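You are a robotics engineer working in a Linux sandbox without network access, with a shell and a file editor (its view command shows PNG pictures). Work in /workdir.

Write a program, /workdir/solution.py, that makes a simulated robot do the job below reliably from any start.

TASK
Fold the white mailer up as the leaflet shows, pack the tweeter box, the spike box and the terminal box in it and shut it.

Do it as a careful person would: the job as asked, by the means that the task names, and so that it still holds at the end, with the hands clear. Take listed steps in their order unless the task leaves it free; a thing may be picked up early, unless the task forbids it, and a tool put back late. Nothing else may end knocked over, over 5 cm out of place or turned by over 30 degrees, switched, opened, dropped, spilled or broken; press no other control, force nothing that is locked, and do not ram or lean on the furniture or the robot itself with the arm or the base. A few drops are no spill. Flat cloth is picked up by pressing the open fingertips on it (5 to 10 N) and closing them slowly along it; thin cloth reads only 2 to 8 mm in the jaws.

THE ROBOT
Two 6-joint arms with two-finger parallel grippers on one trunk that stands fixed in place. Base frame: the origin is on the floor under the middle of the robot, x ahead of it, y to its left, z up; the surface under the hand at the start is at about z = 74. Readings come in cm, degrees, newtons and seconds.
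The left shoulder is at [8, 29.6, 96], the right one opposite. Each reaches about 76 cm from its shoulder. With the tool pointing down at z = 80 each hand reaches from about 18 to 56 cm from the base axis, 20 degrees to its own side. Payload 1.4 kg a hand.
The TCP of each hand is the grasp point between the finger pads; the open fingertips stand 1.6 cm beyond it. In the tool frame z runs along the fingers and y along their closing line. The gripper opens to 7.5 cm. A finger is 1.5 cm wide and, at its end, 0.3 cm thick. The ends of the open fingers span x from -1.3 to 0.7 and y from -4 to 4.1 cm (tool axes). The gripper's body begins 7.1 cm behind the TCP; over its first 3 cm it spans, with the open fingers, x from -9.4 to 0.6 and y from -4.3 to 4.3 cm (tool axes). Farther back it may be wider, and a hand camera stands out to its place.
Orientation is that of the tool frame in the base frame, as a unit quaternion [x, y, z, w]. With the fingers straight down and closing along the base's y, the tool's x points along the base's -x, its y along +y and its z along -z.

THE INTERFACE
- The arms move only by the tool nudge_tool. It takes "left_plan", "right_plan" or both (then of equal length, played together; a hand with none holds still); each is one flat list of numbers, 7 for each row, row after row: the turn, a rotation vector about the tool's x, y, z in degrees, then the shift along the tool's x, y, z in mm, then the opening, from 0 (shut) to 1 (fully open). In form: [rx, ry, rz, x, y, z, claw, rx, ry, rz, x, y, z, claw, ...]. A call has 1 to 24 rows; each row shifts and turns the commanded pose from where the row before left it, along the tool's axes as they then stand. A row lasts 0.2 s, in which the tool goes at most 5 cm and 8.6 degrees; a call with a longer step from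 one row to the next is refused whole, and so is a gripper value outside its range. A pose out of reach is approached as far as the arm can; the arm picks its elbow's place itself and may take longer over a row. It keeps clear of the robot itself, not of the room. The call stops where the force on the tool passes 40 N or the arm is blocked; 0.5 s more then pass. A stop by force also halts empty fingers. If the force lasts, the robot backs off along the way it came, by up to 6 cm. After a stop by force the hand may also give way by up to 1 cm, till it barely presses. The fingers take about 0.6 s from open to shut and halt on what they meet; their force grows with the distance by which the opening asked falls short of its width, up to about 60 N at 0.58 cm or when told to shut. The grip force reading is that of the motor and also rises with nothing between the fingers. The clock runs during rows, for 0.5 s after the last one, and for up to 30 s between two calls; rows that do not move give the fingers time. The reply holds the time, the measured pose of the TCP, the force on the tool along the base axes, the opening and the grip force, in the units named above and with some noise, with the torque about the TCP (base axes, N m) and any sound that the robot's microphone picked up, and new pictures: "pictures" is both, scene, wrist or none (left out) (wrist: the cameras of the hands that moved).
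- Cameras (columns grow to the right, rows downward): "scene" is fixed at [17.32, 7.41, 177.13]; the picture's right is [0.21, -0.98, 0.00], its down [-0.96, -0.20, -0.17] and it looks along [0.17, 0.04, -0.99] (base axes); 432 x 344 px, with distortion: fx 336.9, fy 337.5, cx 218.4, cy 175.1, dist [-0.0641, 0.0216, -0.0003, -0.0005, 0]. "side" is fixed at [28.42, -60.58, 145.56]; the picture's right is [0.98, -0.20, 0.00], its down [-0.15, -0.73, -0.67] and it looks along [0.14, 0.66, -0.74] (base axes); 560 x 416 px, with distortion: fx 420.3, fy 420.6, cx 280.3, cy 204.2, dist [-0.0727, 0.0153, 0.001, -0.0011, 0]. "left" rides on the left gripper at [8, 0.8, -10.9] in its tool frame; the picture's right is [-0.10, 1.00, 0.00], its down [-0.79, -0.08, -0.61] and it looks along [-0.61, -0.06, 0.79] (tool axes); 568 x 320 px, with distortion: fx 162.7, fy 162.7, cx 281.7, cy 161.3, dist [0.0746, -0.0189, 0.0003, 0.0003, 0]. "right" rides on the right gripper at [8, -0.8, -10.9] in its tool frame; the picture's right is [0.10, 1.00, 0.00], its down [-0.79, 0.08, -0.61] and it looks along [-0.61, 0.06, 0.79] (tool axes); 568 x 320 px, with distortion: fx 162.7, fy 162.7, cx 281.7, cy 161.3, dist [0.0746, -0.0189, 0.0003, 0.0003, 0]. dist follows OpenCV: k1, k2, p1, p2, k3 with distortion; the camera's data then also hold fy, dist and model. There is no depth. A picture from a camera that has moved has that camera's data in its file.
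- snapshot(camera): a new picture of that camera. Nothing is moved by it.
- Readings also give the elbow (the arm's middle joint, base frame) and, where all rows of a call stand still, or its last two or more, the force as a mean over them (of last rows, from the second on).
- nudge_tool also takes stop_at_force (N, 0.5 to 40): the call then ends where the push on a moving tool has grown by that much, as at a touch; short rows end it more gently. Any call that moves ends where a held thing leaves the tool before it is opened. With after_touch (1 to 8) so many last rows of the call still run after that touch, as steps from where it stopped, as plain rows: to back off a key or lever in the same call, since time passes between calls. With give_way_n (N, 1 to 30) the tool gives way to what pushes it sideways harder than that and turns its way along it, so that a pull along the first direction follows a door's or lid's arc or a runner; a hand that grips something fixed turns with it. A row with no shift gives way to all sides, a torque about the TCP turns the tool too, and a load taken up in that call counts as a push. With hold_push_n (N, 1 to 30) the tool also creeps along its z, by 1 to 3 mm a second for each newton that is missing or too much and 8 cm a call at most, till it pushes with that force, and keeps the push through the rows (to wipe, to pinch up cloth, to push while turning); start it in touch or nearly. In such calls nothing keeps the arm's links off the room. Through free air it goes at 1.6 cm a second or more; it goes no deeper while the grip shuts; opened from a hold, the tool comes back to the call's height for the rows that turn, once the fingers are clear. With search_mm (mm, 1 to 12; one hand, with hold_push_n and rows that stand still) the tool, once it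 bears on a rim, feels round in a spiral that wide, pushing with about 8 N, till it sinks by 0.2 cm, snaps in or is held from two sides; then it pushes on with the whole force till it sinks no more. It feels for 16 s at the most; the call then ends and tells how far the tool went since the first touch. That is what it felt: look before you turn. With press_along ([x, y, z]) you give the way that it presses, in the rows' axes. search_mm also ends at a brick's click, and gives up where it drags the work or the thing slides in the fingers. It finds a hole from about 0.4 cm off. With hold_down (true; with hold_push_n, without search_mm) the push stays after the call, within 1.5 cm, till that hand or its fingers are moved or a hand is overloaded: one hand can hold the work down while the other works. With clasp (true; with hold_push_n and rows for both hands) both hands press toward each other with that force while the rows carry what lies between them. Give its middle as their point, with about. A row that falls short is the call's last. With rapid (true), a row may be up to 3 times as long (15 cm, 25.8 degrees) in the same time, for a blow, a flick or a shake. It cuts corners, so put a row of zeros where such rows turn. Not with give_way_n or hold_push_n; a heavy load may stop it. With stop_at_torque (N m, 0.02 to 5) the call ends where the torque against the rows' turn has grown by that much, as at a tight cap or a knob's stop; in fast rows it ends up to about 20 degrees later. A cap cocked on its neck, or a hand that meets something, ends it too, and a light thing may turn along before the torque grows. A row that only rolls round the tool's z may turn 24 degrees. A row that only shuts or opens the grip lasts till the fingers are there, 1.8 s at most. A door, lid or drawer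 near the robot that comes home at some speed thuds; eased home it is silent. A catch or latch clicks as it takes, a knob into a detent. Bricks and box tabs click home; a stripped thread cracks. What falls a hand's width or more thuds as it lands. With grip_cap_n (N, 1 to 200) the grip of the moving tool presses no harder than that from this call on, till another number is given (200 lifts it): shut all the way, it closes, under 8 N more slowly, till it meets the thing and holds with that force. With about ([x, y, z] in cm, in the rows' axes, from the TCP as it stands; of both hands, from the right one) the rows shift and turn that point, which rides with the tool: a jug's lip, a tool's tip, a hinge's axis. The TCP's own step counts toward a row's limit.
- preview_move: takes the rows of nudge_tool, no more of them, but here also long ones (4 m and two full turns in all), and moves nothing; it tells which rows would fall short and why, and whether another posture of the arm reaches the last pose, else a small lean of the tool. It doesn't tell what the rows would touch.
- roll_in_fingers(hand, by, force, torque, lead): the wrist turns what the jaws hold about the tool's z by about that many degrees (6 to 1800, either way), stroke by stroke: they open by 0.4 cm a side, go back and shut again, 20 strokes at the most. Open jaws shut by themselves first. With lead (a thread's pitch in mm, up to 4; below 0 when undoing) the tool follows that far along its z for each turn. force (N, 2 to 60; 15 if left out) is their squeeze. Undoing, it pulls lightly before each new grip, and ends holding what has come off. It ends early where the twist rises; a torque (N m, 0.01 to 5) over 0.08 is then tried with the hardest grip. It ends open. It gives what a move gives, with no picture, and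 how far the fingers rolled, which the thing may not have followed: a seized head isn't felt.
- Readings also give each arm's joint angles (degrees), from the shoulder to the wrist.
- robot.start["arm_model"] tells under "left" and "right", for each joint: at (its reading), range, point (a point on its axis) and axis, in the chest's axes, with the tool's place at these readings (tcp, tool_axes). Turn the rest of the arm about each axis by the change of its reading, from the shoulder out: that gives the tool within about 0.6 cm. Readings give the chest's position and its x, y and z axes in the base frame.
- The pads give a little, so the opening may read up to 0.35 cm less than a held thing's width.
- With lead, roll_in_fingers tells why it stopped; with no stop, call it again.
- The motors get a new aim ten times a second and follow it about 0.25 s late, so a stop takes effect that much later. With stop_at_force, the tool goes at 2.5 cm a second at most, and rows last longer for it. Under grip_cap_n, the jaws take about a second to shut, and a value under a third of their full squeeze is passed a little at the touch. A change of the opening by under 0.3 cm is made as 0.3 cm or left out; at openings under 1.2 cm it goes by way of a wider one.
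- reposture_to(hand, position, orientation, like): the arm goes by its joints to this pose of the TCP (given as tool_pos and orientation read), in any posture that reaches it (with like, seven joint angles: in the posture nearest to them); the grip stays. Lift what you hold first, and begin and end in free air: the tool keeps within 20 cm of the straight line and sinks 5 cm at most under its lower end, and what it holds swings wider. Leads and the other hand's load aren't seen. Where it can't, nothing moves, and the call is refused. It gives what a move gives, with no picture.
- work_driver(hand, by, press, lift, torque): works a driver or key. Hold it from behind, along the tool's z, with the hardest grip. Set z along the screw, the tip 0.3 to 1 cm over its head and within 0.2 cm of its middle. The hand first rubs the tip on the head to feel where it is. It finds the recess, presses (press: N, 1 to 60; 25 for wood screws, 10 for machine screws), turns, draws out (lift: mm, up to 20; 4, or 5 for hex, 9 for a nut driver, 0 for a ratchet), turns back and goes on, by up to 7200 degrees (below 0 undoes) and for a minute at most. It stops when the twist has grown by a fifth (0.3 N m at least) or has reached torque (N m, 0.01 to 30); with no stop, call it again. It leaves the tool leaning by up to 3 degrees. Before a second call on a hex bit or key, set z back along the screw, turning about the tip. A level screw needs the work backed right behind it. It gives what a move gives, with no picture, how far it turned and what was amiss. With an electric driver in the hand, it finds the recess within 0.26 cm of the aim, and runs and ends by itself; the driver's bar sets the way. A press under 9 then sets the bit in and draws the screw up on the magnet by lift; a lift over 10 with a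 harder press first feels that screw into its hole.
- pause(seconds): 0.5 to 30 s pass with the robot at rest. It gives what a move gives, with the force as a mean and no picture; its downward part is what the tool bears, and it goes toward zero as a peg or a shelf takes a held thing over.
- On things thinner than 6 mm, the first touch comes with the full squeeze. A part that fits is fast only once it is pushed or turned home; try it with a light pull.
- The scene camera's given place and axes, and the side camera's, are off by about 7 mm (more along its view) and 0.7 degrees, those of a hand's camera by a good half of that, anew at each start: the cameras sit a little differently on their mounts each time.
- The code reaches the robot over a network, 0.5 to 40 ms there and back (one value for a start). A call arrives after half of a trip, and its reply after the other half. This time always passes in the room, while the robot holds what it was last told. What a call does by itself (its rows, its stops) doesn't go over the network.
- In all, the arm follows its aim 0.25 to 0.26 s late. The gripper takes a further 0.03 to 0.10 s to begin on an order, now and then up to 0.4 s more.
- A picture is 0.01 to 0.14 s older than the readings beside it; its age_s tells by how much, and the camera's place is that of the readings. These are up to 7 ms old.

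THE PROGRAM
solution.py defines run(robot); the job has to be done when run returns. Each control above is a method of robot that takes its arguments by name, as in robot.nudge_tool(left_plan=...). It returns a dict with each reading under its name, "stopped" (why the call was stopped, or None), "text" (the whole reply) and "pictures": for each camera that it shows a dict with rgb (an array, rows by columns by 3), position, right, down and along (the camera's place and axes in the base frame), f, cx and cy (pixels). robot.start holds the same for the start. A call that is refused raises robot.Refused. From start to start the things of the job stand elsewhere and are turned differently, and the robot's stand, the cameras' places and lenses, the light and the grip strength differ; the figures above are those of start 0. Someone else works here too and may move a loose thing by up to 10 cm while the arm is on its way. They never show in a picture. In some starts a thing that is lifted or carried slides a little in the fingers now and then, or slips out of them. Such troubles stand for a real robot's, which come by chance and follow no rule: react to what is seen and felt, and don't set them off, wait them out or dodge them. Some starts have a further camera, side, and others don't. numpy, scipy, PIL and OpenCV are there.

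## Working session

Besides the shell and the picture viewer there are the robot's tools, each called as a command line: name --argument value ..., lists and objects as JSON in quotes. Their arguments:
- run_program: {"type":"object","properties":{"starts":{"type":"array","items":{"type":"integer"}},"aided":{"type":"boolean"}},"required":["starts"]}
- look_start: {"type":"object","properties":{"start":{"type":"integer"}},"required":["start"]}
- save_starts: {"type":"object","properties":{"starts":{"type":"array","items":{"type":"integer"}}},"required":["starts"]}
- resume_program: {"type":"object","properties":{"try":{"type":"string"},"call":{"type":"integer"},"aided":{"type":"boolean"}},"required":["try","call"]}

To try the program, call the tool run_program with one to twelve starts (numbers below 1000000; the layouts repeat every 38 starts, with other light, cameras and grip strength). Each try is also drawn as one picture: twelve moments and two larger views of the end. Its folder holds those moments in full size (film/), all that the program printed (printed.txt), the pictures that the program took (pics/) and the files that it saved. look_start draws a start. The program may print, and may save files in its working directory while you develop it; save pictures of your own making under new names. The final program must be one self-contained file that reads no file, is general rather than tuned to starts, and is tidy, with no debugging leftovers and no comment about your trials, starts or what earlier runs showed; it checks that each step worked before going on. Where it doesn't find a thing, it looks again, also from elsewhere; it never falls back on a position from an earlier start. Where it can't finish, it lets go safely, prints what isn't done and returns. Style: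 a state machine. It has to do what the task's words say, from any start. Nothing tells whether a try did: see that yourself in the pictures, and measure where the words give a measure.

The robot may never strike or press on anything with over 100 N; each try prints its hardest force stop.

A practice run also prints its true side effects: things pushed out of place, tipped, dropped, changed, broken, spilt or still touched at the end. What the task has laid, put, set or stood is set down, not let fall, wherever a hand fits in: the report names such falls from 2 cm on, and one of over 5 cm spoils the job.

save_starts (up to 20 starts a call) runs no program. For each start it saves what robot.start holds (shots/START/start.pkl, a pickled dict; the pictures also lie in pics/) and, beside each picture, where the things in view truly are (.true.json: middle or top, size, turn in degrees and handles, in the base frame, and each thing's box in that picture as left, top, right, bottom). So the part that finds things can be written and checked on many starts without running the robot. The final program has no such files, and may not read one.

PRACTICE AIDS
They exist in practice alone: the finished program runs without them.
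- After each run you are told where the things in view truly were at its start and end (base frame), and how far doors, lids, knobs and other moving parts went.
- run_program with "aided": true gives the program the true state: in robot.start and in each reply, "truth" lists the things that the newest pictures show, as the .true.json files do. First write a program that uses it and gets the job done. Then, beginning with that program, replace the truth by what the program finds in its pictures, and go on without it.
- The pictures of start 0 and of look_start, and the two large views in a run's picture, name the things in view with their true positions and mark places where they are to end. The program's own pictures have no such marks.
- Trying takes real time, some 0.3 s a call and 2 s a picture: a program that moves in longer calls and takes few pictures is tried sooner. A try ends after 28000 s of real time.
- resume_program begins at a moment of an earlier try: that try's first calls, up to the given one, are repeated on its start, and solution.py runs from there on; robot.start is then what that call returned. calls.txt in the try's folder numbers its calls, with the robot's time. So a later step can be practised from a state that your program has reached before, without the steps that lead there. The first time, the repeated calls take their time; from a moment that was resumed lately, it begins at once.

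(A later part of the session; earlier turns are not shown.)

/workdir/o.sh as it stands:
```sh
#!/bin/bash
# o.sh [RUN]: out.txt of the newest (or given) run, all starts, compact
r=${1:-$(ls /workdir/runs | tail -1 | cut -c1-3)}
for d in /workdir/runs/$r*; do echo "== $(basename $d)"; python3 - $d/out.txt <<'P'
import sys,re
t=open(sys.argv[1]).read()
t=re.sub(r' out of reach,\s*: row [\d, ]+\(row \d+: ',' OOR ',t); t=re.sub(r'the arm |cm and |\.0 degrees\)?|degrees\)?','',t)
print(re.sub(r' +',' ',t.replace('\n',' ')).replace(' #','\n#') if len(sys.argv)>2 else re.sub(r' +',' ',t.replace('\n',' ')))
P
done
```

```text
truly, at the end (base frame, cm): white mailer middle [34.4, -0.2, 74.1], turned -96.0 degrees; tweeter box middle [35.2, -0.1, 75.2], turned 174.0 degrees; white mailer inside top [34.8, -0.3, 74.3], turned -96.0 degrees; spike box middle [35.7, 5.5, 75.1], turned 172.0 degrees; terminal box middle [34.5, -5.7, 75.1], turned 174.0 degrees; white mailer right lid wing middle [39.9, -12.8, 87.1], turned to -0.8 degrees (shut 90.0, open 0.0); white mailer left lid wing middle [42.4, 10.9, 87.1], turned to 0.0 degrees (shut 90.0, open 0.0); white mailer left wall top middle [35.5, 9.7, 81.5], turned to 79.3 degrees (shut 90.0, open 0.0); white mailer right wall top middle [33.3, -10.2, 81.5], turned to 82.6 degrees (shut 90.0, open 0.0); white mailer left outer wall middle [35.5, 10.0, 77.8], turned to 89.7 degrees (shut 90.0, open 0.0); white mailer right outer wall middle [33.3, -10.5, 77.8], turned to 89.7 degrees (shut 90.0, open 0.0); white mailer left inner wall middle [35.5, 9.3, 78.0], turned to 100.1 degrees (shut 90.0, open 0.0); red plug middle [38.9, -45.5, 74.7], turned -90.0 degrees; white mailer right inner wall middle [33.4, -9.8, 77.9], turned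 to 96.8 degrees (shut 90.0, open 0.0); white mailer left back ear middle [38.7, 9.4, 77.6], turned to 89.5 degrees (shut 90.0, open 0.0); red lead middle [26.4, -48.0, 74.3]
truly, parts that move: white mailer right back ear turns from 90 (shut) to 0 (open) degrees: 0 at the start, -74.4 to 153.8 on the way, 89.5 at the end; white mailer right outer wall turns from 90 (shut) to 0 (open) degrees: -0 at the start, -0 to 90.4 on the way, 89.7 at the end; white mailer right wall top turns from 90 (shut) to 0 (open) degrees: 0 at the start, -0.6 to 83.4 on the way, 82.6 at the end; white mailer right lid wing turns from 90 (shut) to 0 (open) degrees: 0 at the start, -28 to 0 on the way, -0.8 at the end; white mailer right inner wall turns from 90 (shut) to 0 (open) degrees: 0 at the start, 0 to 130.9 on the way, 96.8 at the end; white mailer back wall turns from 90 (shut) to 0 (open) degrees: -0 at the start, -0 to 160.3 on the way, 90.7 at the end; white mailer left front ear turns from 90 (shut) to 0 (open) degrees: -0 at the start, -71.1 to 156.6 on the way, 89.5 at the end; white mailer left outer wall turns from 90 (shut) to 0 (open) degrees: -0 at the start, -0.1 to 90.4 on the way, 89.7 at the end
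GIVE UP turn wing failed again and again

start 30: the program ran to its end; ended at 879 s after 518 calls; force stops 0; side effects: none; picture: runs/098_start30/film.png
truly, at the start (base frame, cm): white mailer middle [41.0, -1.4, 74.1], turned -81.0 degrees; tweeter box middle [60.6, 22.2, 74.9], turned -71.0 degrees; white mailer inside top [41.4, -1.4, 74.3], turned -81.0 degrees; spike box middle [71.9, -34.5, 74.8], turned -118.0 degrees; terminal box middle [61.4, -31.1, 74.8], turned -124.0 degrees; white mailer left front ear middle [29.6, 9.5, 74.1], turned to -0.0 degrees (shut 90.0, open 0.0); white mailer front wall middle [31.6, -3.0, 74.1], turned to -0.0 degrees (shut 90.0, open 0.0); white mailer right front ear middle [33.7, -15.5, 74.1], turned to -0.0 degrees (shut 90.0, open 0.0); white mailer left outer wall middle [38.7, 12.4, 74.1], turned to -0.0 degrees (shut 90.0, open 0.0); white mailer left wall top middle [38.0, 16.3, 74.1], turned to 0.0 degrees (shut 90.0, open 0.0); white mailer right wall top middle [43.9, -19.2, 74.1], turned to 0.0 degrees (shut 90.0, open 0.0); white mailer right inner wall middle [44.6, -23.0, 74.1], turned to 0.0 degrees (shut 90.0, open 0.0); white mailer right outer wall middle [43.3, -15.2, 74.1], turned to -0.0 degrees (shut 90.0, open 0.0); white mailer left inner wall middle [37.4, 20.2, 74.1], turned to 0.0 degrees (shut 90.0, open 0.0); white mailer left back ear middle [48.2, 12.6, 74.1], turned to 0.0 degrees (shut 90.0, open 0.0); white mailer right back ear middle [52.3, -12.4, 74.1], turned to 0.0 degrees (shut 90.0, open 0.0)
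truly, at the end (base frame, cm): white mailer left wall top middle [39.0, 10.4, 81.5], turned to 79.4 degrees (shut 90.0, open 0.0); white mailer right wall top middle [38.9, -9.6, 81.5], turned to 79.8 degrees (shut 90.0, open 0.0); white mailer left outer wall middle [39.0, 10.8, 77.8], turned to 89.7 degrees (shut 90.0, open 0.0); white mailer left inner wall middle [39.0, 10.0, 78.0], turned to 99.9 degrees (shut 90.0, open 0.0); white mailer left lid wing middle [39.2, 9.5, 78.5], turned to 93.0 degrees (shut 90.0, open 0.0); white mailer right outer wall middle [38.9, -9.9, 77.8], turned to 89.7 degrees (shut 90.0, open 0.0); white mailer right inner wall middle [38.9, -9.2, 78.0], turned to 99.5 degrees (shut 90.0, open 0.0); white mailer right lid wing middle [39.1, -8.6, 78.5], turned to 93.1 degrees (shut 90.0, open 0.0); white mailer lid middle [39.0, 0.4, 81.2], turned to 91.3 degrees (shut 90.0, open 0.0); white mailer front wall middle [33.0, 0.4, 77.8], turned to 89.3 degrees (shut 90.0, open 0.0); white mailer tuck flap middle [33.3, 0.4, 77.7], turned to 88.4 degrees (shut 90.0, open 0.0); white mailer back wall middle [44.8, 0.4, 77.8], turned to 91.0 degrees (shut 90.0, open 0.0); red lead middle [41.4, -63.0, 74.3]; red plug middle [53.8, -60.6, 74.7], turned -90.0 degrees
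truly, parts that move: white mailer left front ear turns from 90 (shut) to 0 (open) degrees: -0 at the start, -36.1 to 159 on the way, 89.5 at the end; white mailer front wall turns from 90 (shut) to 0 (open) degrees: -0 at the start, -0 to 149.4 on the way, 89.3 at the end; white mailer right front ear turns from 90 (shut) to 0 (open) degrees: -0 at the start, -36.1 to 159.9 on the way, 89.5 at the end; white mailer left outer wall turns from 90 (shut) to 0 (open) degrees: -0 at the start, -0.1 to 90.4 on the way, 89.7 at the end; white mailer left wall top turns from 90 (shut) to 0 (open) degrees: 0 at the start, -0.4 to 81.1 on the way, 79.4 at the end; white mailer right wall top turns from 90 (shut) to 0 (open) degrees: 0 at the start, -0.7 to 81.5 on the way, 79.8 at the end; white mailer right inner wall turns from 90 (shut) to 0 (open) degrees: 0 at the start, 0 to 130.9 on the way, 99.5 at the end; white mailer right outer wall turns from 90 (shut) to 0 (open) degrees: -0 at the start, -0 to 90.4 on the way, 89.7 at the end
DONE

start 2: the program ran to its end; ended at 192 s after 164 calls; force stops 0; side effects: none; picture: runs/098_start2/film.png
truly, at the start (base frame, cm): white mailer middle [30.2, -2.2, 74.1], turned -64.0 degrees; tweeter box middle [20.4, 24.8, 74.9], turned 29.0 degrees; white mailer inside top [30.5, -2.1, 74.3], turned -64.0 degrees; spike box middle [49.0, -33.0, 74.8], turned 45.0 degrees; terminal box middle [29.0, -31.1, 74.8], turned -102.0 degrees; white mailer right front ear middle [27.2, -17.7, 74.1], turned to -0.0 degrees (shut 90.0, open 0.0); white mailer right wall top middle [38.0, -18.5, 74.1], turned to 0.0 degrees (shut 90.0, open 0.0); white mailer left outer wall middle [24.1, 10.4, 74.1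], turned to -0.0 degrees (shut 90.0, open 0.0); white mailer right inner wall middle [39.7, -22.0, 74.1], turned to 0.0 degrees (shut 90.0, open 0.0); white mailer right outer wall middle [36.2, -14.9, 74.1], turned to -0.0 degrees (shut 90.0, open 0.0); white mailer left wall top middle [22.4, 14.0, 74.1], turned to 0.0 degrees (shut 90.0, open 0.0); white mailer left back ear middle [33.2, 13.2, 74.1], turned to 0.0 degrees (shut 90.0, open 0.0); white mailer left front ear middle [16.2, 5.1, 74.1], turned to -0.0 degrees (shut 90.0, open 0.0); white mailer back wall middle [38.8, 1.9, 74.1], turned to -0.0 degrees (shut 90.0, open 0.0); white mailer front wall middle [21.6, -6.4, 74.1], turned to -0.0 degrees (shut 90.0, open 0.0); white mailer left inner wall middle [20.7, 17.5, 74.1], turned to 0.0 degrees (shut 90.0, open 0.0)
truly, at the end (base frame, cm): white mailer middle [30.2, -2.2, 74.1], turned -64.0 degrees; tweeter box middle [25.9, 43.6, 74.9], turned 82.0 degrees; white mailer inside top [30.5, -2.1, 74.3], turned -64.0 degrees; spike box middle [43.8, -45.1, 74.8], turned -22.0 degrees; terminal box middle [29.0, -31.1, 74.8], turned -102.0 degrees; white mailer right inner wall middle [39.7, -22.0, 74.1], turned to 0.0 degrees (shut 90.0, open 0.0); white mailer right wall top middle [38.0, -18.5, 74.1], turned to 0.0 degrees (shut 90.0, open 0.0); white mailer left lid wing middle [42.1, 16.7, 74.1], turned to 0.0 degrees (shut 90.0, open 0.0); white mailer right outer wall middle [36.2, -14.9, 74.1], turned to -0.0 degrees (shut 90.0, open 0.0); white mailer right front ear middle [27.2, -17.7, 74.1], turned to -0.0 degrees (shut 90.0, open 0.0); white mailer left back ear middle [33.2, 13.2, 74.1], turned to 0.0 degrees (shut 90.0, open 0.0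); white mailer left inner wall middle [20.7, 17.5, 74.1], turned to 0.0 degrees (shut 90.0, open 0.0); white mailer left wall top middle [22.4, 14.0, 74.1], turned to 0.0 degrees (shut 90.0, open 0.0); white mailer right back ear middle [44.1, -9.6, 74.1], turned to 0.0 degrees (shut 90.0, open 0.0); white mailer left outer wall middle [24.1, 10.4, 74.1], turned to -0.0 degrees (shut 90.0, open 0.0); white mailer lid middle [47.3, 5.9, 74.1], turned to -0.0 degrees (shut 90.0, open 0.0)
truly, parts that move: white mailer right front ear turns from 90 (shut) to 0 (open) degrees: -0 at the start, -0 to -0 on the way, -0 at the end; white mailer right wall top turns from 90 (shut) to 0 (open) degrees: 0 at the start, 0 to 0 on the way, 0 at the end; white mailer left outer wall turns from 90 (shut) to 0 (open) degrees: -0 at the start, -0 to -0 on the way, -0 at the end; white mailer right inner wall turns from 90 (shut) to 0 (open) degrees: 0 at the start, 0 to 0 on the way, 0 at the end; white mailer right outer wall turns from 90 (shut) to 0 (open) degrees: -0 at the start, -0 to -0 on the way, -0 at the end; white mailer left wall top turns from 90 (shut) to 0 (open) degrees: 0 at the start, 0 to 0 on the way, 0 at the end; white mailer left back ear turns from 90 (shut) to 0 (open) degrees: 0 at the start, 0 to 0 on the way, 0 at the end; white mailer left front ear turns from 90 (shut) to 0 (open) degrees: -0 at the start, -0 to -0 on the way, -0 at the end
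GIVE UP draw failed again and again

start 9: the program ran to its end; ended at 914 s after 641 calls; force stops 0; side effects: none; picture: runs/098_start9/film.png
truly, at the start (base frame, cm): white mailer middle [36.0, 2.6, 74.1], turned -39.0 degrees; tweeter box middle [31.4, 28.7, 74.9], turned -1.0 degrees; white mailer inside top [36.2, 2.9, 74.3], turned -39.0 degrees; spike box middle [21.2, -17.1, 74.8], turned -139.0 degrees; terminal box middle [35.6, -22.0, 74.8], turned -149.0 degrees; white mailer right front ear middle [39.8, -12.7, 74.1], turned to -0.0 degrees (shut 90.0, open 0.0); white mailer front wall middle [29.9, -4.8, 74.1], turned to 0.0 degrees (shut 90.0, open 0.0); white mailer left back ear middle [32.2, 17.9, 74.1], turned to 0.0 degrees (shut 90.0, open 0.0); white mailer left outer wall middle [25.2, 11.5, 74.1], turned to -0.0 degrees (shut 90.0, open 0.0); white mailer left wall top middle [22.1, 14.0, 74.1], turned to 0.0 degrees (shut 90.0, open 0.0); white mailer back wall middle [42.1, 10.0, 74.1], turned to -0.0 degrees (shut 90.0, open 0.0); white mailer left inner wall middle [19.1, 16.5, 74.1], turned to 0.0 degrees (shut 90.0, open 0.0); white mailer left front ear middle [20.3, 3.4, 74.1], turned to -0.0 degrees (shut 90.0, open 0.0); white mailer left lid wing middle [38.8, 24.8, 74.1], turned to 0.0 degrees (shut 90.0, open 0.0); white mailer right outer wall middle [46.8, -6.3, 74.1], turned to -0.0 degrees (shut 90.0, open 0.0); white mailer right wall top middle [49.9, -8.8, 74.1], turned to 0.0 degrees (shut 90.0, open 0.0)
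truly, at the end (base frame, cm): white mailer left wall top middle [39.9, 10.0, 81.5], turned to 79.6 degrees (shut 90.0, open 0.0); white mailer right wall top middle [40.1, -10.1, 81.5], turned to 78.8 degrees (shut 90.0, open 0.0); white mailer left outer wall middle [39.9, 10.3, 77.8], turned to 89.7 degrees (shut 90.0, open 0.0); white mailer right outer wall middle [40.2, -10.4, 77.8], turned to 89.7 degrees (shut 90.0, open 0.0); white mailer left inner wall middle [39.9, 9.6, 78.0], turned to 99.7 degrees (shut 90.0, open 0.0); white mailer left lid wing middle [40.1, 9.1, 78.5], turned to 91.9 degrees (shut 90.0, open 0.0); white mailer right inner wall middle [40.1, -9.7, 78.0], turned to 100.5 degrees (shut 90.0, open 0.0); white mailer right lid wing middle [40.3, -9.1, 78.5], turned to 93.9 degrees (shut 90.0, open 0.0); red plug middle [38.8, -50.6, 74.7], turned -90.0 degrees; white mailer lid middle [40.1, -0.1, 81.2], turned to 91.3 degrees (shut 90.0, open 0.0); red lead middle [26.4, -53.0, 74.3]; red plug middle [38.8, -55.4, 74.7], turned -90.0 degrees; white mailer front wall middle [34.1, -0.1, 77.8], turned to 89.4 degrees (shut 90.0, open 0.0); white mailer back wall middle [45.9, 0.0, 77.8], turned to 91.0 degrees (shut 90.0, open 0.0); test amplifier middle [53.5, -55.5, 77.7], turned -90.0 degrees; mailer leaflet middle [73.9, 7.9, 87.3], turned -93.0 degrees
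truly, parts that move: white mailer right front ear turns from 90 (shut) to 0 (open) degrees: -0 at the start, -39.2 to 158.1 on the way, 89.5 at the end; white mailer front wall turns from 90 (shut) to 0 (open) degrees: 0 at the start, 0 to 150.2 on the way, 89.4 at the end; white mailer left back ear turns from 90 (shut) to 0 (open) degrees: 0 at the start, -74.4 to 151.2 on the way, 89.5 at the end; white mailer left outer wall turns from 90 (shut) to 0 (open) degrees: -0 at the start, -0 to 90.4 on the way, 89.7 at the end; white mailer left wall top turns from 90 (shut) to 0 (open) degrees: 0 at the start, -0.7 to 81.4 on the way, 79.6 at the end; white mailer back wall turns from 90 (shut) to 0 (open) degrees: -0 at the start, -0 to 160.3 on the way, 91 at the end; white mailer left inner wall turns from 90 (shut) to 0 (open) degrees: 0 at the start, 0 to 132.1 on the way, 99.7 at the end; white mailer left front ear turns from 90 (shut) to 0 (open) degrees: -0 at the start, -39.2 to 153 on the way, 89.5 at the end
DONE

start 12: the program ran to its end; ended at 713 s after 416 calls; force stops 4, the hardest at 46 N; side effects: none; picture: runs/098_start12/film.png
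truly, at the start (base frame, cm): white mailer middle [43.9, -9.1, 74.1], turned -97.0 degrees; tweeter box middle [39.5, 30.1, 74.9], turned -109.0 degrees; white mailer inside top [44.3, -9.2, 74.3], turned -97.0 degrees; spike box middle [53.8, -43.9, 74.8], turned 16.0 degrees; terminal box middle [41.1, -47.1, 74.8], turned -104.0 degrees; white mailer left front ear middle [36.1, 4.6, 74.1], turned to -0.0 degrees (shut 90.0, open 0.0); white mailer front wall middle [34.4, -8.0, 74.1], turned to -0.0 degrees (shut 90.0, open 0.0); white mailer left outer wall middle [45.6, 4.8, 74.1], turned to -0.0 degrees (shut 90.0, open 0.0); white mailer left wall top middle [46.1, 8.7, 74.1], turned to 0.0 degrees (shut 90.0, open 0.0); white mailer left inner wall middle [46.6, 12.6, 74.1], turned to 0.0 degrees (shut 90.0, open 0.0); white mailer right front ear middle [33.0, -20.5, 74.1], turned to -0.0 degrees (shut 90.0, open 0.0); white mailer left back ear middle [54.8, 2.3, 74.1], turned to 0.0 degrees (shut 90.0, open 0.0); white mailer back wall middle [53.4, -10.3, 74.1], turned to -0.0 degrees (shut 90.0, open 0.0); white mailer right outer wall middle [42.2, -23.0, 74.1], turned to -0.0 degrees (shut 90.0, open 0.0); red lead middle [41.4, -68.0, 74.3]; white mailer right wall top middle [41.7, -27.0, 74.1], turned to 0.0 degrees (shut 90.0, open 0.0)
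truly, at the end (base frame, cm): white mailer middle [39.2, 0.1, 74.1], turned -90.0 degrees; tweeter box middle [55.0, 34.6, 74.9], turned -85.0 degrees; white mailer inside top [39.6, 0.1, 74.3], turned -90.0 degrees; spike box middle [53.8, -43.9, 74.8], turned 16.0 degrees; terminal box middle [41.1, -47.1, 74.8], turned -104.0 degrees; white mailer right wall top middle [39.1, -14.9, 80.2], turned to 15.5 degrees (shut 90.0, open 0.0); white mailer right inner wall middle [39.1, -12.3, 82.8], turned to 72.9 degrees (shut 90.0, open 0.0); white mailer left inner wall middle [39.3, 22.0, 74.2], turned to -0.0 degrees (shut 90.0, open 0.0); white mailer left lid wing middle [49.0, 12.0, 86.4], turned to 0.0 degrees (shut 90.0, open 0.0); white mailer left wall top middle [39.3, 18.1, 74.2], turned to -0.1 degrees (shut 90.0, open 0.0); white mailer right lid wing middle [48.8, -11.9, 86.4], turned to 0.0 degrees (shut 90.0, open 0.0); white mailer right outer wall middle [39.1, -12.5, 77.0], turned to 51.1 degrees (shut 90.0, open 0.0); white mailer left front ear middle [35.7, 10.3, 77.9], turned to 87.3 degrees (shut 90.0, open 0.0); white mailer left outer wall middle [39.2, 14.1, 74.2], turned to 0.1 degrees (shut 90.0, open 0.0); white mailer right front ear middle [35.5, -10.0, 77.9], turned to 87.0 degrees (shut 90.0, open 0.0); white mailer left back ear middle [43.1, 10.3, 78.0], turned to 86.1 degrees (shut 90.0, open 0.0)
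truly, parts that move: white mailer left front ear turns from 90 (shut) to 0 (open) degrees: -0 at the start, -31.4 to 155.6 on the way, 87.3 at the end; white mailer front wall turns from 90 (shut) to 0 (open) degrees: -0 at the start, -0 to 148.2 on the way, 85 at the end; white mailer left outer wall turns from 90 (shut) to 0 (open) degrees: -0 at the start, -0 to 1.1 on the way, 0.1 at the end; white mailer left wall top turns from 90 (shut) to 0 (open) degrees: 0 at the start, -0.1 to 0 on the way, -0.1 at the end; white mailer left inner wall turns from 90 (shut) to 0 (open) degrees: 0 at the start, 0 to 0.1 on the way, -0 at the end; white mailer right front ear turns from 90 (shut) to 0 (open) degrees: -0 at the start, -31.4 to 154.2 on the way, 87 at the end; white mailer left back ear turns from 90 (shut) to 0 (open) degrees: 0 at the start, -72.9 to 153.8 on the way, 86.1 at the end; white mailer back wall turns from 90 (shut) to 0 (open) degrees: -0 at the start, -0.1 to 159.8 on the way, 81.2 at the end
GIVE UP roll side failed again and again

start 16: the program ran to its end; ended at 865 s after 576 calls; force stops 0; side effects: none; picture: runs/098_start16/film.png
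truly, at the start (base frame, cm): white mailer middle [38.9, -10.4, 74.1], turned 19.0 degrees; tweeter box middle [27.5, 28.0, 74.9], turned -34.0 degrees; white mailer inside top [38.7, -10.0, 74.3], turned 19.0 degrees; spike box middle [24.5, -36.1, 74.8], turned 51.0 degrees; terminal box middle [36.5, -34.0, 74.8], turned 71.0 degrees; white mailer left lid wing middle [21.4, 3.6, 74.1], turned to 0.0 degrees (shut 90.0, open 0.0); white mailer lid middle [32.7, 7.6, 74.1], turned to -0.0 degrees (shut 90.0, open 0.0); white mailer left back ear middle [23.8, -5.6, 74.1], turned to 0.0 degrees (shut 90.0, open 0.0); white mailer back wall middle [35.7, -1.3, 74.1], turned to -0.0 degrees (shut 90.0, open 0.0); white mailer left front ear middle [30.0, -23.4, 74.1], turned to -0.0 degrees (shut 90.0, open 0.0); white mailer tuck flap middle [29.7, 16.1, 74.1], turned to -0.0 degrees (shut 90.0, open 0.0); white mailer front wall middle [42.0, -19.4, 74.1], turned to 0.0 degrees (shut 90.0, open 0.0); white mailer left outer wall middle [25.6, -14.9, 74.1], turned to -0.0 degrees (shut 90.0, open 0.0); white mailer right lid wing middle [43.9, 11.4, 74.1], turned to 0.0 degrees (shut 90.0, open 0.0); white mailer left wall top middle [21.9, -16.2, 74.1], turned to 0.0 degrees (shut 90.0, open 0.0); white mailer right back ear middle [47.7, 2.7, 74.1], turned to 0.0 degrees (shut 90.0, open 0.0)
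truly, at the end (base frame, cm): white mailer middle [39.8, -0.1, 74.1], turned -91.0 degrees; white mailer left wall top middle [40.0, 9.9, 81.5], turned to 79.1 degrees (shut 90.0, open 0.0); white mailer right wall top middle [39.7, -10.1, 81.5], turned to 79.1 degrees (shut 90.0, open 0.0); white mailer left outer wall middle [40.0, 10.2, 77.8], turned to 89.7 degrees (shut 90.0, open 0.0); white mailer right outer wall middle [39.7, -10.5, 77.8], turned to 89.7 degrees (shut 90.0, open 0.0); white mailer left inner wall middle [40.0, 9.5, 78.0], turned to 100.2 degrees (shut 90.0, open 0.0); white mailer right inner wall middle [39.7, -9.8, 78.0], turned to 100.3 degrees (shut 90.0, open 0.0); white mailer left lid wing middle [40.1, 8.9, 78.5], turned to 93.4 degrees (shut 90.0, open 0.0); white mailer right lid wing middle [39.9, -9.2, 78.5], turned to 93.4 degrees (shut 90.0, open 0.0); white mailer lid middle [39.9, -0.1, 81.2], turned to 91.3 degrees (shut 90.0, open 0.0); white mailer front wall middle [33.9, -0.1, 77.8], turned to 89.3 degrees (shut 90.0, open 0.0); white mailer back wall middle [45.7, -0.2, 77.8], turned to 91.0 degrees (shut 90.0, open 0.0); red plug middle [43.8, -60.6, 74.7], turned -90.0 degrees; red lead middle [31.4, -63.0, 74.3]; red plug middle [43.8, -65.4, 74.7], turned -90.0 degrees
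truly, parts that move: white mailer left lid wing turns from 90 (shut) to 0 (open) degrees: 0 at the start, 0 to 169.3 on the way, 93.4 at the end; white mailer lid turns from 90 (shut) to 0 (open) degrees: -0 at the start, -43.2 to 91.3 on the way, 91.3 at the end; white mailer left back ear turns from 90 (shut) to 0 (open) degrees: 0 at the start, -73.7 to 154.6 on the way, 89.5 at the end; white mailer back wall turns from 90 (shut) to 0 (open) degrees: -0 at the start, -0 to 160 on the way, 91 at the end; white mailer left front ear turns from 90 (shut) to 0 (open) degrees: -0 at the start, -51.2 to 156 on the way, 89.5 at the end; white mailer tuck flap turns from 90 (shut) to 0 (open) degrees: -0 at the start, -4.5 to 113.6 on the way, 88.4 at the end; white mailer front wall turns from 90 (shut) to 0 (open) degrees: 0 at the start, 0 to 153.6 on the way, 89.3 at the end; white mailer left outer wall turns from 90 (shut) to 0 (open) degrees: -0 at the start, -0 to 90.4 on the way, 89.7 at the end
DONE

start 27: the program ran to its end; ended at 879 s after 564 calls; force stops 1, the hardest at 40 N; side effects: none; picture: runs/098_start27/film.png
truly, at the start (base frame, cm): white mailer middle [30.1, 6.3, 74.1], turned -99.0 degrees; tweeter box middle [41.8, 37.3, 74.9], turned -43.0 degrees; white mailer inside top [30.5, 6.2, 74.3], turned -99.0 degrees; spike box middle [31.1, -32.8, 74.8], turned -104.0 degrees; terminal box middle [39.9, -20.6, 74.8], turned 5.0 degrees; white mailer right wall top middle [27.4, -11.5, 74.1], turned to 0.0 degrees (shut 90.0, open 0.0); white mailer right outer wall middle [28.0, -7.6, 74.1], turned to -0.0 degrees (shut 90.0, open 0.0); white mailer right inner wall middle [26.8, -15.4, 74.1], turned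 to 0.0 degrees (shut 90.0, open 0.0); white mailer right back ear middle [37.5, -7.7, 74.1], turned to 0.0 degrees (shut 90.0, open 0.0); white mailer right front ear middle [18.9, -4.8, 74.1], turned to -0.0 degrees (shut 90.0, open 0.0); white mailer front wall middle [20.7, 7.7, 74.1], turned to -0.0 degrees (shut 90.0, open 0.0); white mailer right lid wing middle [47.0, -8.4, 74.1], turned to 0.0 degrees (shut 90.0, open 0.0); white mailer left front ear middle [22.7, 20.2, 74.1], turned to -0.0 degrees (shut 90.0, open 0.0); white mailer left outer wall middle [32.3, 20.1, 74.1], turned to -0.0 degrees (shut 90.0, open 0.0); white mailer back wall middle [39.6, 4.8, 74.1], turned to -0.0 degrees (shut 90.0, open 0.0); white mailer left wall top middle [32.9, 24.0, 74.1], turned to 0.0 degrees (shut 90.0, open 0.0)
truly, at the end (base frame, cm): white mailer left wall top middle [36.8, 10.2, 81.5], turned to 79.5 degrees (shut 90.0, open 0.0); white mailer right wall top middle [37.0, -9.9, 81.5], turned to 79.4 degrees (shut 90.0, open 0.0); white mailer left outer wall middle [36.8, 10.5, 77.8], turned to 89.7 degrees (shut 90.0, open 0.0); white mailer left inner wall middle [36.8, 9.8, 78.0], turned to 99.8 degrees (shut 90.0, open 0.0); white mailer left lid wing middle [37.0, 9.2, 78.5], turned to 93.3 degrees (shut 90.0, open 0.0); white mailer right outer wall middle [37.0, -10.2, 77.8], turned to 89.7 degrees (shut 90.0, open 0.0); white mailer right inner wall middle [37.0, -9.5, 78.0], turned to 99.9 degrees (shut 90.0, open 0.0); white mailer right lid wing middle [37.1, -9.0, 78.5], turned to 92.3 degrees (shut 90.0, open 0.0); white mailer lid middle [36.9, 0.1, 81.2], turned to 91.3 degrees (shut 90.0, open 0.0); white mailer front wall middle [30.9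, 0.1, 77.8], turned to 89.3 degrees (shut 90.0, open 0.0); white mailer tuck flap middle [31.2, 0.1, 77.7], turned to 88.4 degrees (shut 90.0, open 0.0); red plug middle [43.9, -55.5, 74.7], turned -90.0 degrees; white mailer back wall middle [42.7, 0.2, 77.8], turned to 91.0 degrees (shut 90.0, open 0.0); red lead middle [31.4, -58.0, 74.3]; red plug middle [43.9, -60.3, 74.7], turned -90.0 degrees; test amplifier middle [58.5, -60.5, 77.7], turned -90.0 degrees
truly, parts that move: white mailer right wall top turns from 90 (shut) to 0 (open) degrees: 0 at the start, -0.7 to 81.5 on the way, 79.4 at the end; white mailer right outer wall turns from 90 (shut) to 0 (open) degrees: -0 at the start, -0.1 to 90.4 on the way, 89.7 at the end; white mailer right inner wall turns from 90 (shut) to 0 (open) degrees: 0 at the start, 0 to 130.8 on the way, 99.9 at the end; white mailer right back ear turns from 90 (shut) to 0 (open) degrees: 0 at the start, -73.3 to 158.5 on the way, 89.5 at the end; white mailer right front ear turns from 90 (shut) to 0 (open) degrees: -0 at the start, -32 to 159.6 on the way, 89.5 at the end; white mailer front wall turns from 90 (shut) to 0 (open) degrees: -0 at the start, -0 to 148.4 on the way, 89.3 at the end; white mailer right lid wing turns from 90 (shut) to 0 (open) degrees: 0 at the start, 0 to 167.1 on the way, 92.3 at the end; white mailer left front ear turns from 90 (shut) to 0 (open) degrees: -0 at the start, -32 to 153.8 on the way, 89.5 at the end
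DONE
```

```bash
cd /workdir; ./o.sh 098
```

```text
== 098_start1
#0 survey table 26.5 -49.5 58.5 (40.0 -3.0 0) (35.8 -1.6 -86) ['scene', 'side'] #74 park spike right (55.0 -34.0 -5) #101 turn_blank moved to (40.6 -2.0 1) #119 raise_front front=18 #139 raise_back lid=10 #159 stand_back back=86 lid=-18 LbE=-36 RbE=-36 #184 stand_front front=85 LfE=-36 RfE=-36 #205 slide back=82 LfE=-14 LbE=-30 RfE=-12 RbE=-31 #221 turn_ears right back=89 LbE=-26 RfE=88 RbE=92 #249 turn_ears left LfE=87 LbE=90 #277 roll_side right Rinner=10 ERR Rinner 10/0 >>293 row 11 (right): the held thing left the tool >>299 click, click Router=89 Rinner=93 #315 roll_side left front=90 Linner=10 ERR Linner 10/0 >>331 row 11 (left): the held thing left the tool >>337 click, click Louter=90 Linner=88 #353 pack spike sp in (-5.8 0.5 -90) z1.1 #381 pack terminal te in (5.5 0.3 -90) z1.1 #406 pack tweeter tw in (-0.3 0.3 89) z1.2 #431 bend_tuck tuck=57 #445 turn_wing left Lwing=91 #460 turn_wing right lid=-12 Lwing=95 Rwing=98 #475 shut lid=91 tuck=85 DONE t=824 real 1329 
== 098_start12
#0 survey table 27.5 -54.5 53.5 (40.0 -3.0 0) (44.5 -8.8 -97) ['scene', 'side'] #77 park tweeter left (55.0 35.0 6) #101 turn_blank moved to (41.0 1.6 -10) #119 turn_blank moved to (40.4 -2.4 1) #135 raise_front front=15 #156 raise_back lid=8 #176 stand_back back=87 lid=-19 LbE=-36 RbE=-36 #202 stand_front front=85 LfE=-36 RfE=-36 #224 slide back=82 LfE=-13 LbE=-30 RfE=-13 RbE=-31 #241 turn_ears right back=89 LbE=-25 RfE=87 RbE=89 ERR LbE -25/-36 #269 turn_ears left lid=-23 LfE=90 LbE=89 #297 roll_side right Rinner=10 ERR Rinner 10/-0 >>314 row 11 (right): the held thing left the tool Router=50 Rinner=57 #338 roll_side right >>345 row 11 (right): 45 N >>346 row 2 (right): 40 N roll side: stopped in row 2 (right hand): the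 force on the tool passed its limit at 40 N (the readings are from after the stop) Rinner=46 moved (-2.1 -0.2 -1) #361 slide back=83 RfE=91 moved (-0.4 -0.5 0) #377 roll_side right >>384 row 11 (right): 46 N >>385 row 2 (right): 45 N roll side: stopped in row 2 (right hand): the force on the tool passed its limit at 45 N (the readings are from after the stop) moved (-2.5 1.6 0) #400 slide moved (-0.5 -0.4 0) GIVE UP roll side failed again and again t=713 real 1154 
== 098_start16
#0 survey table 17.5 -49.5 58.5 (40.0 -3.0 0) (38.8 -10.2 19) ['scene', 'side'] #77 park spike right (53.0 -43.0 165) >>84 right OOR would meet the robot's body; short by 0.6 0 #116 park terminal right (31.0 -43.0 -27) #156 park tweeter left (42.0 46.0 24) #181 turn_blank moved to (40.1 -1.9 2) #198 raise_front front=17 #219 raise_back lid=6 #239 stand_back back=87 lid=-19 LbE=-36 RbE=-36 #264 stand_front front=87 LfE=-36 RfE=-36 #285 slide back=82 LfE=-25 LbE=-31 RfE=-25 RbE=-30 #301 turn_ears right back=87 RfE=91 RbE=92 #329 turn_ears left LfE=89 LbE=88 #357 roll_side right Rinner=9 >>373 row 11 (right): the held thing left the tool >>379 click, click Router=90 Rinner=89 #395 roll_side left Linner=12 ERR Linner 12/0 >>411 row 11 (left): the held thing left the tool >>417 click, click Louter=90 Linner=88 #433 pack spike sp in (-6.3 0.8 -92) z1.1 #460 pack terminal te in (5.2 0.1 91) z1.1 #487 pack tweeter tw in (-0.3 0.1 -1) z1.2 #512 bend_tuck lid=-14 tuck=55 #527 turn_wing left Lwing=95 #542 turn_wing right lid=-10 Rwing=96 #558 shut lid=91 tuck=86 DONE t=865 real 1371 
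== 098_start2
#0 survey table 14.5 -54.5 53.5 (36.0 -3.0 0) (29.3 -2.2 -64) ['scene', 'side'] #74 park spike right (43.0 -45.0 -22) #104 draw tweeter >>105 left OOR would meet the robot's body; short by 1.2 5 tw MISSEEN (19.3 24.7 -60) true (24.4 42.0 72) #124 draw tweeter >>125 left OOR would meet the robot's body; short by 0.9 4 tw MISSEEN (19.3 24.7 -60) true (25.0 43.6 82) #144 draw tweeter >>145 left OOR would meet the robot's body; short by 0.9 3 tw MISSEEN (19.3 24.7 -60) true (25.0 43.6 82) GIVE UP draw failed again and again t=191 real 372 
== 098_start21
#0 survey table 16.5 -33.5 73.5 (38.0 -3.0 0) (27.5 14.3 -121) ['scene', 'side'] #85 park spike right (34.0 -2.0 45) park: the spike box is not in the fingers sp now (29.9 -10.2 -37) #119 park spike right (61.0 -29.0 -179) #157 turn_blank >>164 left OOR would meet the robot's body; short by 0.4 1 moved to (35.8 -3.5 -17) #189 turn_blank moved to (38.6 -2.1 2) #218 raise_front front=17 #251 raise_back lid=6 #283 stand_back back=88 lid=-19 LbE=-36 RbE=-36 #320 stand_front front=90 back=83 LfE=-36 RfE=-36 #359 park terminal right (50.0 -30.0 -0) #397 slide LbE=-31 RbE=-30 #432 park terminal right (61.0 -18.0 12) #471 turn_ears right back=89 RfE=93 RbE=89 #511 turn_ears left LfE=89 LbE=88 #551 roll_side right Rinner=10 ERR Rinner 10/0 >>566 the right forearm leant on something, up to 7 N >>568 row 11 (right): the held thing left the tool >>574 click, click Router=89 Rinner=88 #602 roll_side left Linner=11 ERR Linner 11/-0 >>619 row 11 (left): the held thing left the tool Louter=50 Linner=57 #656 roll_side left >>663 row 11 (left): the held thing left the tool >>669 click, click Louter=90 Linner=94 #697 park terminal right (48.0 -26.0 5) Linner=90 #723 pack spike sp in (-5.7 0.7 -92) z1.1 #751 pack terminal te in (5.4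 0.6 -90) z1.1 #778 pack tweeter tw in (-0.1 0.5 -90) z1.2 #803 bend_tuck lid=-27 tuck=35 moved (0.3 -3.7 1) #817 bend_tuck lid=-5 tuck=68 moved (-0.9 -1.3 -4) POSE ERR (-0.1 0.1 2) #831 turn_wing left >>834 right OOR would meet the robot's body; short by 0.5 1 >>835 right OOR would meet the robot's body; short by 0.6 1 >>836 right OOR would meet the robot's body; short by 0.6 1 >>837 right OOR would meet the robot's body; short by 0.6 1 >>838 right OOR would meet the robot's body; short by 0.5 1 >>839 right OOR would meet the robot's body; short by 0.5 1 turn wing: the way is out of reach >>840 right OOR would meet the robot's body; short by 1.3 0 moved (0.1 -0.1 -2) #848 turn_wing left >>851 right OOR would meet the robot's body; short by 0.6 1 >>852 right OOR would meet the robot's body; short by 0.6 1 >>853 right OOR would meet the robot's body; short by 0.5 1 >>854 right OOR would meet the robot's body; short by 0.6 1 >>855 right OOR would meet the robot's body; short by 0.6 1 >>856 right OOR would meet the robot's body; short by 0.6 1 turn wing: the way is out of reach lid=-9 #864 turn_wing left >>867 right OOR would meet the robot's body; short by 0.5 1 >>868 right OOR would meet the robot's body; short by 0.5 1 >>869 right OOR would meet the robot's body; short by 0.6 1 >>870 right OOR would meet the robot's body; short by 0.5 1 >>871 right OOR would meet the robot's body; short by 0.5 1 >>872 right OOR would meet the robot's body; short by 0.6 1 turn wing: the way is out of reach GIVE UP turn wing failed again and again t=1063 real 1766 
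== 098_start27
#0 survey table 17.5 -44.5 64.5 (40.0 -3.0 0) (30.0 6.8 -98) ['scene', 'side'] #79 park terminal right (55.0 -34.0 -5) #119 park tweeter left (43.0 46.0 23) #145 turn_blank >>149 row 18 (right): 40 N moved to (41.2 -4.3 -4) #165 raise_front front=17 #186 raise_back lid=10 #206 stand_back back=86 lid=-18 LbE=-36 RbE=-36 #231 stand_front front=85 LfE=-36 RfE=-36 #252 slide back=82 LfE=-12 LbE=-30 RfE=-14 RbE=-31 moved (-0.5 -0.6 1) #269 turn_ears right back=88 RfE=92 RbE=91 #297 turn_ears left LfE=88 LbE=89 #325 roll_side right Rinner=10 ERR Rinner 10/-0 >>346 click, click Router=89 Rinner=89 #360 roll_side left front=90 Linner=11 ERR Linner 11/0 >>383 click, click Louter=88 Linner=89 #397 pack spike sp in (-5.3 0.2 -90) z1.1 #425 pack terminal >>436 row 6 (right): the held thing left the tool pack: stopped in row 6 (right hand): the held thing left the tool te now (44.6 -26.1 -0) #449 pack terminal te in (5.6 0.1 91) z1.1 #476 pack tweeter tw in (-0.0 0.3 180) z1.2 #501 bend_tuck tuck=62 moved (-0.0 -2.4 1) #515 turn_wing left Lwing=94 #530 turn_wing right lid=-12 Rwing=93 #546 shut lid=91 tuck=85 DONE t=879 real 1392 
== 098_start30
#0 survey table 27.5 -49.5 58.5 (40.0 -3.0 0) (41.2 -1.5 -80) ['scene', 'side'] #58 draw spike sp now (67.4 -43.4 -73) #69 draw spike sp now (60.6 -42.9 -60) #99 park tweeter left (55.0 35.0 6) #124 turn_blank moved to (40.1 -0.7 -1) #142 raise_front front=16 #163 raise_back lid=9 #183 stand_back back=87 lid=-20 LbE=-36 RbE=-36 #208 stand_front front=85 LfE=-36 RfE=-36 #229 slide back=83 LfE=-17 LbE=-30 RfE=-18 RbE=-3 moved (-0.3 -0.5 1) #246 turn_ears right back=89 LbE=-26 RfE=89 RbE=91 ERR LbE -26/-36 #274 turn_ears left LfE=90 LbE=90 #302 roll_side right Rinner=11 ERR Rinner 11/0 >>318 row 11 (right): the held thing left the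 tool >>324 click, click Router=88 Rinner=88 #340 roll_side left front=90 Linner=12 ERR Linner 12/0 >>361 click, click Louter=89 Linner=88 #375 pack spike sp in (-5.3 0.3 88) z1.1 #404 pack terminal te in (5.8 0.7 -91) z1.1 #430 pack tweeter tw in (-0.2 0.2 179) z1.2 #455 bend_tuck tuck=58 #469 turn_wing left lid=-15 Lwing=94 #484 turn_wing right Rwing=95 #499 shut lid=91 tuck=84 DONE t=879 real 1391 
== 098_start33
#0 survey table 21.5 -39.5 67.5 (40.0 -3.0 0) (39.6 6.7 -112) ['scene', 'side'] #85 park spike right (59.0 -33.0 -3) #122 park terminal right (31.0 -35.0 -11) #146 turn_blank moved to (40.6 -2.3 2) #164 raise_front front=16 #184 raise_back lid=9 #205 stand_back >>215 the right forearm leant on something, up to 4 N back=87 lid=-19 LbE=-36 RbE=-36 #230 stand_front front=85 LfE=-36 RfE=-36 #251 slide back=83 LfE=-13 LbE=-30 RfE=-9 RbE=-30 moved (0.0 -0.5 0) #267 turn_ears right back=89 LbE=-26 RfE=87 RbE=90 #295 turn_ears left LfE=92 LbE=92 #323 roll_side right Rinner=8 >>343 click, click Router=89 Rinner=0 ERR Rinner 0/90 #358 roll_side left front=90 Linner=11 Rinner=90 ERR Linner 11/-0 >>375 row 11 (left): the held thing left the tool >>383 click, click Louter=89 Linner=89 #399 pack spike sp in (-5.6 0.4 91) z1.1 #426 pack terminal te in (5.8 -0.4 -89) z1.1 #452 pack tweeter tw in (-0.1 0.2 89) z1.2 #478 bend_tuck tuck=53 #493 turn_wing left lid=-12 Lwing=95 #508 turn_wing right Rwing=93 #523 shut lid=90 tuck=86 DONE t=858 real 1397 
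== 098_start4
#0 survey table 14.5 -34.5 73.5 (36.0 -3.0 0) (29.7 17.5 -65) ['scene', 'side'] #81 park spike right (60.0 -30.0 -0) #158 park terminal right (32.0 -2.0 47) #202 park terminal left (41.0 49.0 28) #227 turn_blank moved to (36.6 -2.9 2) #244 raise_front front=16 #264 raise_back lid=10 #286 stand_back back=87 lid=-20 LbE=-36 RbE=-36 #312 stand_front front=91 LfE=-36 RfE=-36 #334 slide back=82 LbE=-31 RbE=-30 moved (0.1 -0.5 0) #350 turn_ears right back=88 RfE=89 RbE=89 #378 turn_ears left LfE=88 LbE=90 #406 roll_side right Rinner=11 ERR Rinner 11/0 >>426 click, click Router=88 Rinner=88 #440 roll_side left Linner=10 ERR Linner 10/0 >>457 row 11 (left): the held thing left the tool >>463 click, click Louter=89 Linner=93 #479 pack spike sp in (-5.8 0.4 89) z1.1 #506 pack terminal te in (5.6 0.2 -89) z1.1 #534 pack tweeter >>545 row 4 (left): the held thing left the tool pack: the tweeter box is not in the fingers #557 pack tweeter tw in (-0.2 0.2 90) z1.2 #581 bend_tuck lid=-16 tuck=55 #596 turn_wing left lid=-11 Lwing=94 #611 turn_wing right Rwing=94 #626 shut lid=91 tuck=85 DONE t=922 real 1509 
== 098_start5
#0 survey table 22.5 -39.5 67.5 (40.0 -3.0 0) (39.3 8.2 -121) ['scene', 'side'] #73 park spike right (59.0 -34.0 -4) park: the spike box has moved #131 park terminal right (59.0 -33.0 -3) #164 park spike right (31.0 -35.0 -11) #189 turn_blank >>190 right OOR would meet the robot's body; short by 0.8 1 moved to (40.2 1.5 -7) #209 turn_blank moved (0.4 -4.2 7) #225 raise_front front=17 #245 raise_back lid=10 #265 stand_back back=87 lid=-19 LbE=-36 RbE=-36 #290 stand_front front=88 LfE=-36 RfE=-36 #312 slide back=81 LfE=-31 LbE=-31 RfE=-30 RbE=-31 #329 turn_ears right back=88 LfE=-27 RfE=91 RbE=94 #357 turn_ears left LfE=89 LbE=89 #385 roll_side right Rinner=10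 ERR Rinner 10/-0 >>401 row 11 (right): the held thing left the tool >>408 click, click Router=88 Rinner=93 #424 roll_side left Linner=11 RbE=90 ERR Linner 11/-0 >>440 row 11 (left): the held thing left the tool >>446 click, click Louter=88 Linner=89 #462 pack spike moved (-0.1 0.6 1) sp in (-5.7 0.2 91) z1.1 #489 pack terminal >>501 row 6 (right): the held thing left the tool pack: stopped in row 6 (right hand): the held thing left the tool te now (48.1 -26.1 1) #514 pack terminal te in (5.4 -0.0 91) z1.1 #540 pack tweeter tw in (-0.3 0.2 -91) z1.2 #565 bend_tuck lid=-13 tuck=51 #579 turn_wing left Lwing=95 #595 turn_wing right Rwing=95 #611 shut lid=90 tuck=86 DONE t=922 real 1484 
== 098_start7
#0 survey table 14.5 -45.5 63.5 (36.0 -3.0 0) (30.4 5.8 -103) ['scene', 'side'] #80 park terminal right (55.0 -34.0 -5) #119 park tweeter left (40.0 46.0 25) #145 turn_blank >>150 right OOR can't take that pose from this posture; short by 0.3 0 >>151 right OOR can't take that pose from this posture; short by 0.8 0 >>152 right OOR can't take that pose from this posture; short by 1.8 0 >>153 right OOR can't take that pose from this posture; short by 1.3 2 >>154 right OOR can't take that pose from this posture; short by 1.0 2 moved to (33.9 -1.6 -25) #166 turn_blank moved to (36.6 -2.3 1) #182 raise_front front=17 #202 raise_back lid=6 #223 stand_back back=87 lid=-19 LbE=-36 RbE=-36 #248 stand_front >>251 left OOR would meet the robot's body; short by 0.6 1 front=85 LfE=-36 RfE=-36 #270 slide back=82 LfE=-14 LbE=-31 RfE=-14 RbE=-31 moved (0.2 -0.5 0) #286 turn_ears right back=89 RfE=89 RbE=90 #314 turn_ears left LfE=90 LbE=89 #342 roll_side right Rinner=11 ERR Rinner 11/0 >>358 row 12 (right): the held thing left the tool >>364 click, click Router=89 Rinner=93 #380 roll_side left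 front=90 Linner=10 ERR Linner 10/0 >>396 row 11 (left): the held thing left the tool LfE=94 Louter=50 Linner=57 #420 roll_side left >>427 row 11 (left): 40 N >>434 click, click Louter=89 Linner=88 moved (-0.2 -0.2 2) #450 pack spike LfE=90 sp in (-5.6 0.4 90) z1.1 #478 pack terminal te in (5.6 0.2 -89) z1.1 #504 pack tweeter tw in (-0.2 0.3 90) z1.2 #529 bend_tuck tuck=56 #543 turn_wing left lid=-11 Lwing=95 #558 turn_wing right Rwing=93 #573 shut lid=90 tuck=86 DONE t=948 real 1548 
== 098_start9
#0 survey table 15.5 -39.5 68.5 (36.0 -3.0 0) (35.4 2.7 -39) ['scene', 'side'] #120 park spike left (34.0 46.0 30) #158 park terminal right (59.0 -33.0 -3) #197 park tweeter left (48.0 46.0 21) #222 turn_blank moved to (36.6 -2.5 1) #239 raise_front front=17 #259 raise_back lid=11 #279 stand_back back=87 lid=-20 LbE=-36 RbE=-36 #304 stand_front front=87 LfE=-36 RfE=-36 #326 slide back=81 LfE=-19 RfE=-18 RbE=-31 moved (-0.2 -0.5 1) #343 turn_ears right back=88 LbE=-28 RfE=89 RbE=90 #371 turn_ears left LfE=87 LbE=88 #399 roll_side right Rinner=11 ERR Rinner 11/0 >>416 row 11 (right): the held thing left the tool >>422 click, click Router=88 Rinner=88 #438 roll_side left Linner=10 ERR Linner 10/-0 >>459 click, click Louter=89 Linner=88 #473 pack spike >>485 row 7 (left): the held thing left the tool pack: stopped in row 7 (left hand): the held thing left the tool sp now (38.5 25.2 3) #499 pack spike sp in (-5.7 0.1 -89) z1.1 #527 pack terminal te in (5.4 0.4 -88) z1.1 #553 pack tweeter tw in (-0.2 0.3 -89) z1.2 #578 bend_tuck lid=-16 tuck=55 #592 turn_wing left lid=-12 Lwing=91 #607 turn_wing right Rwing=98 #623 shut lid=90 tuck=86 DONE t=914 real 1432 
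```

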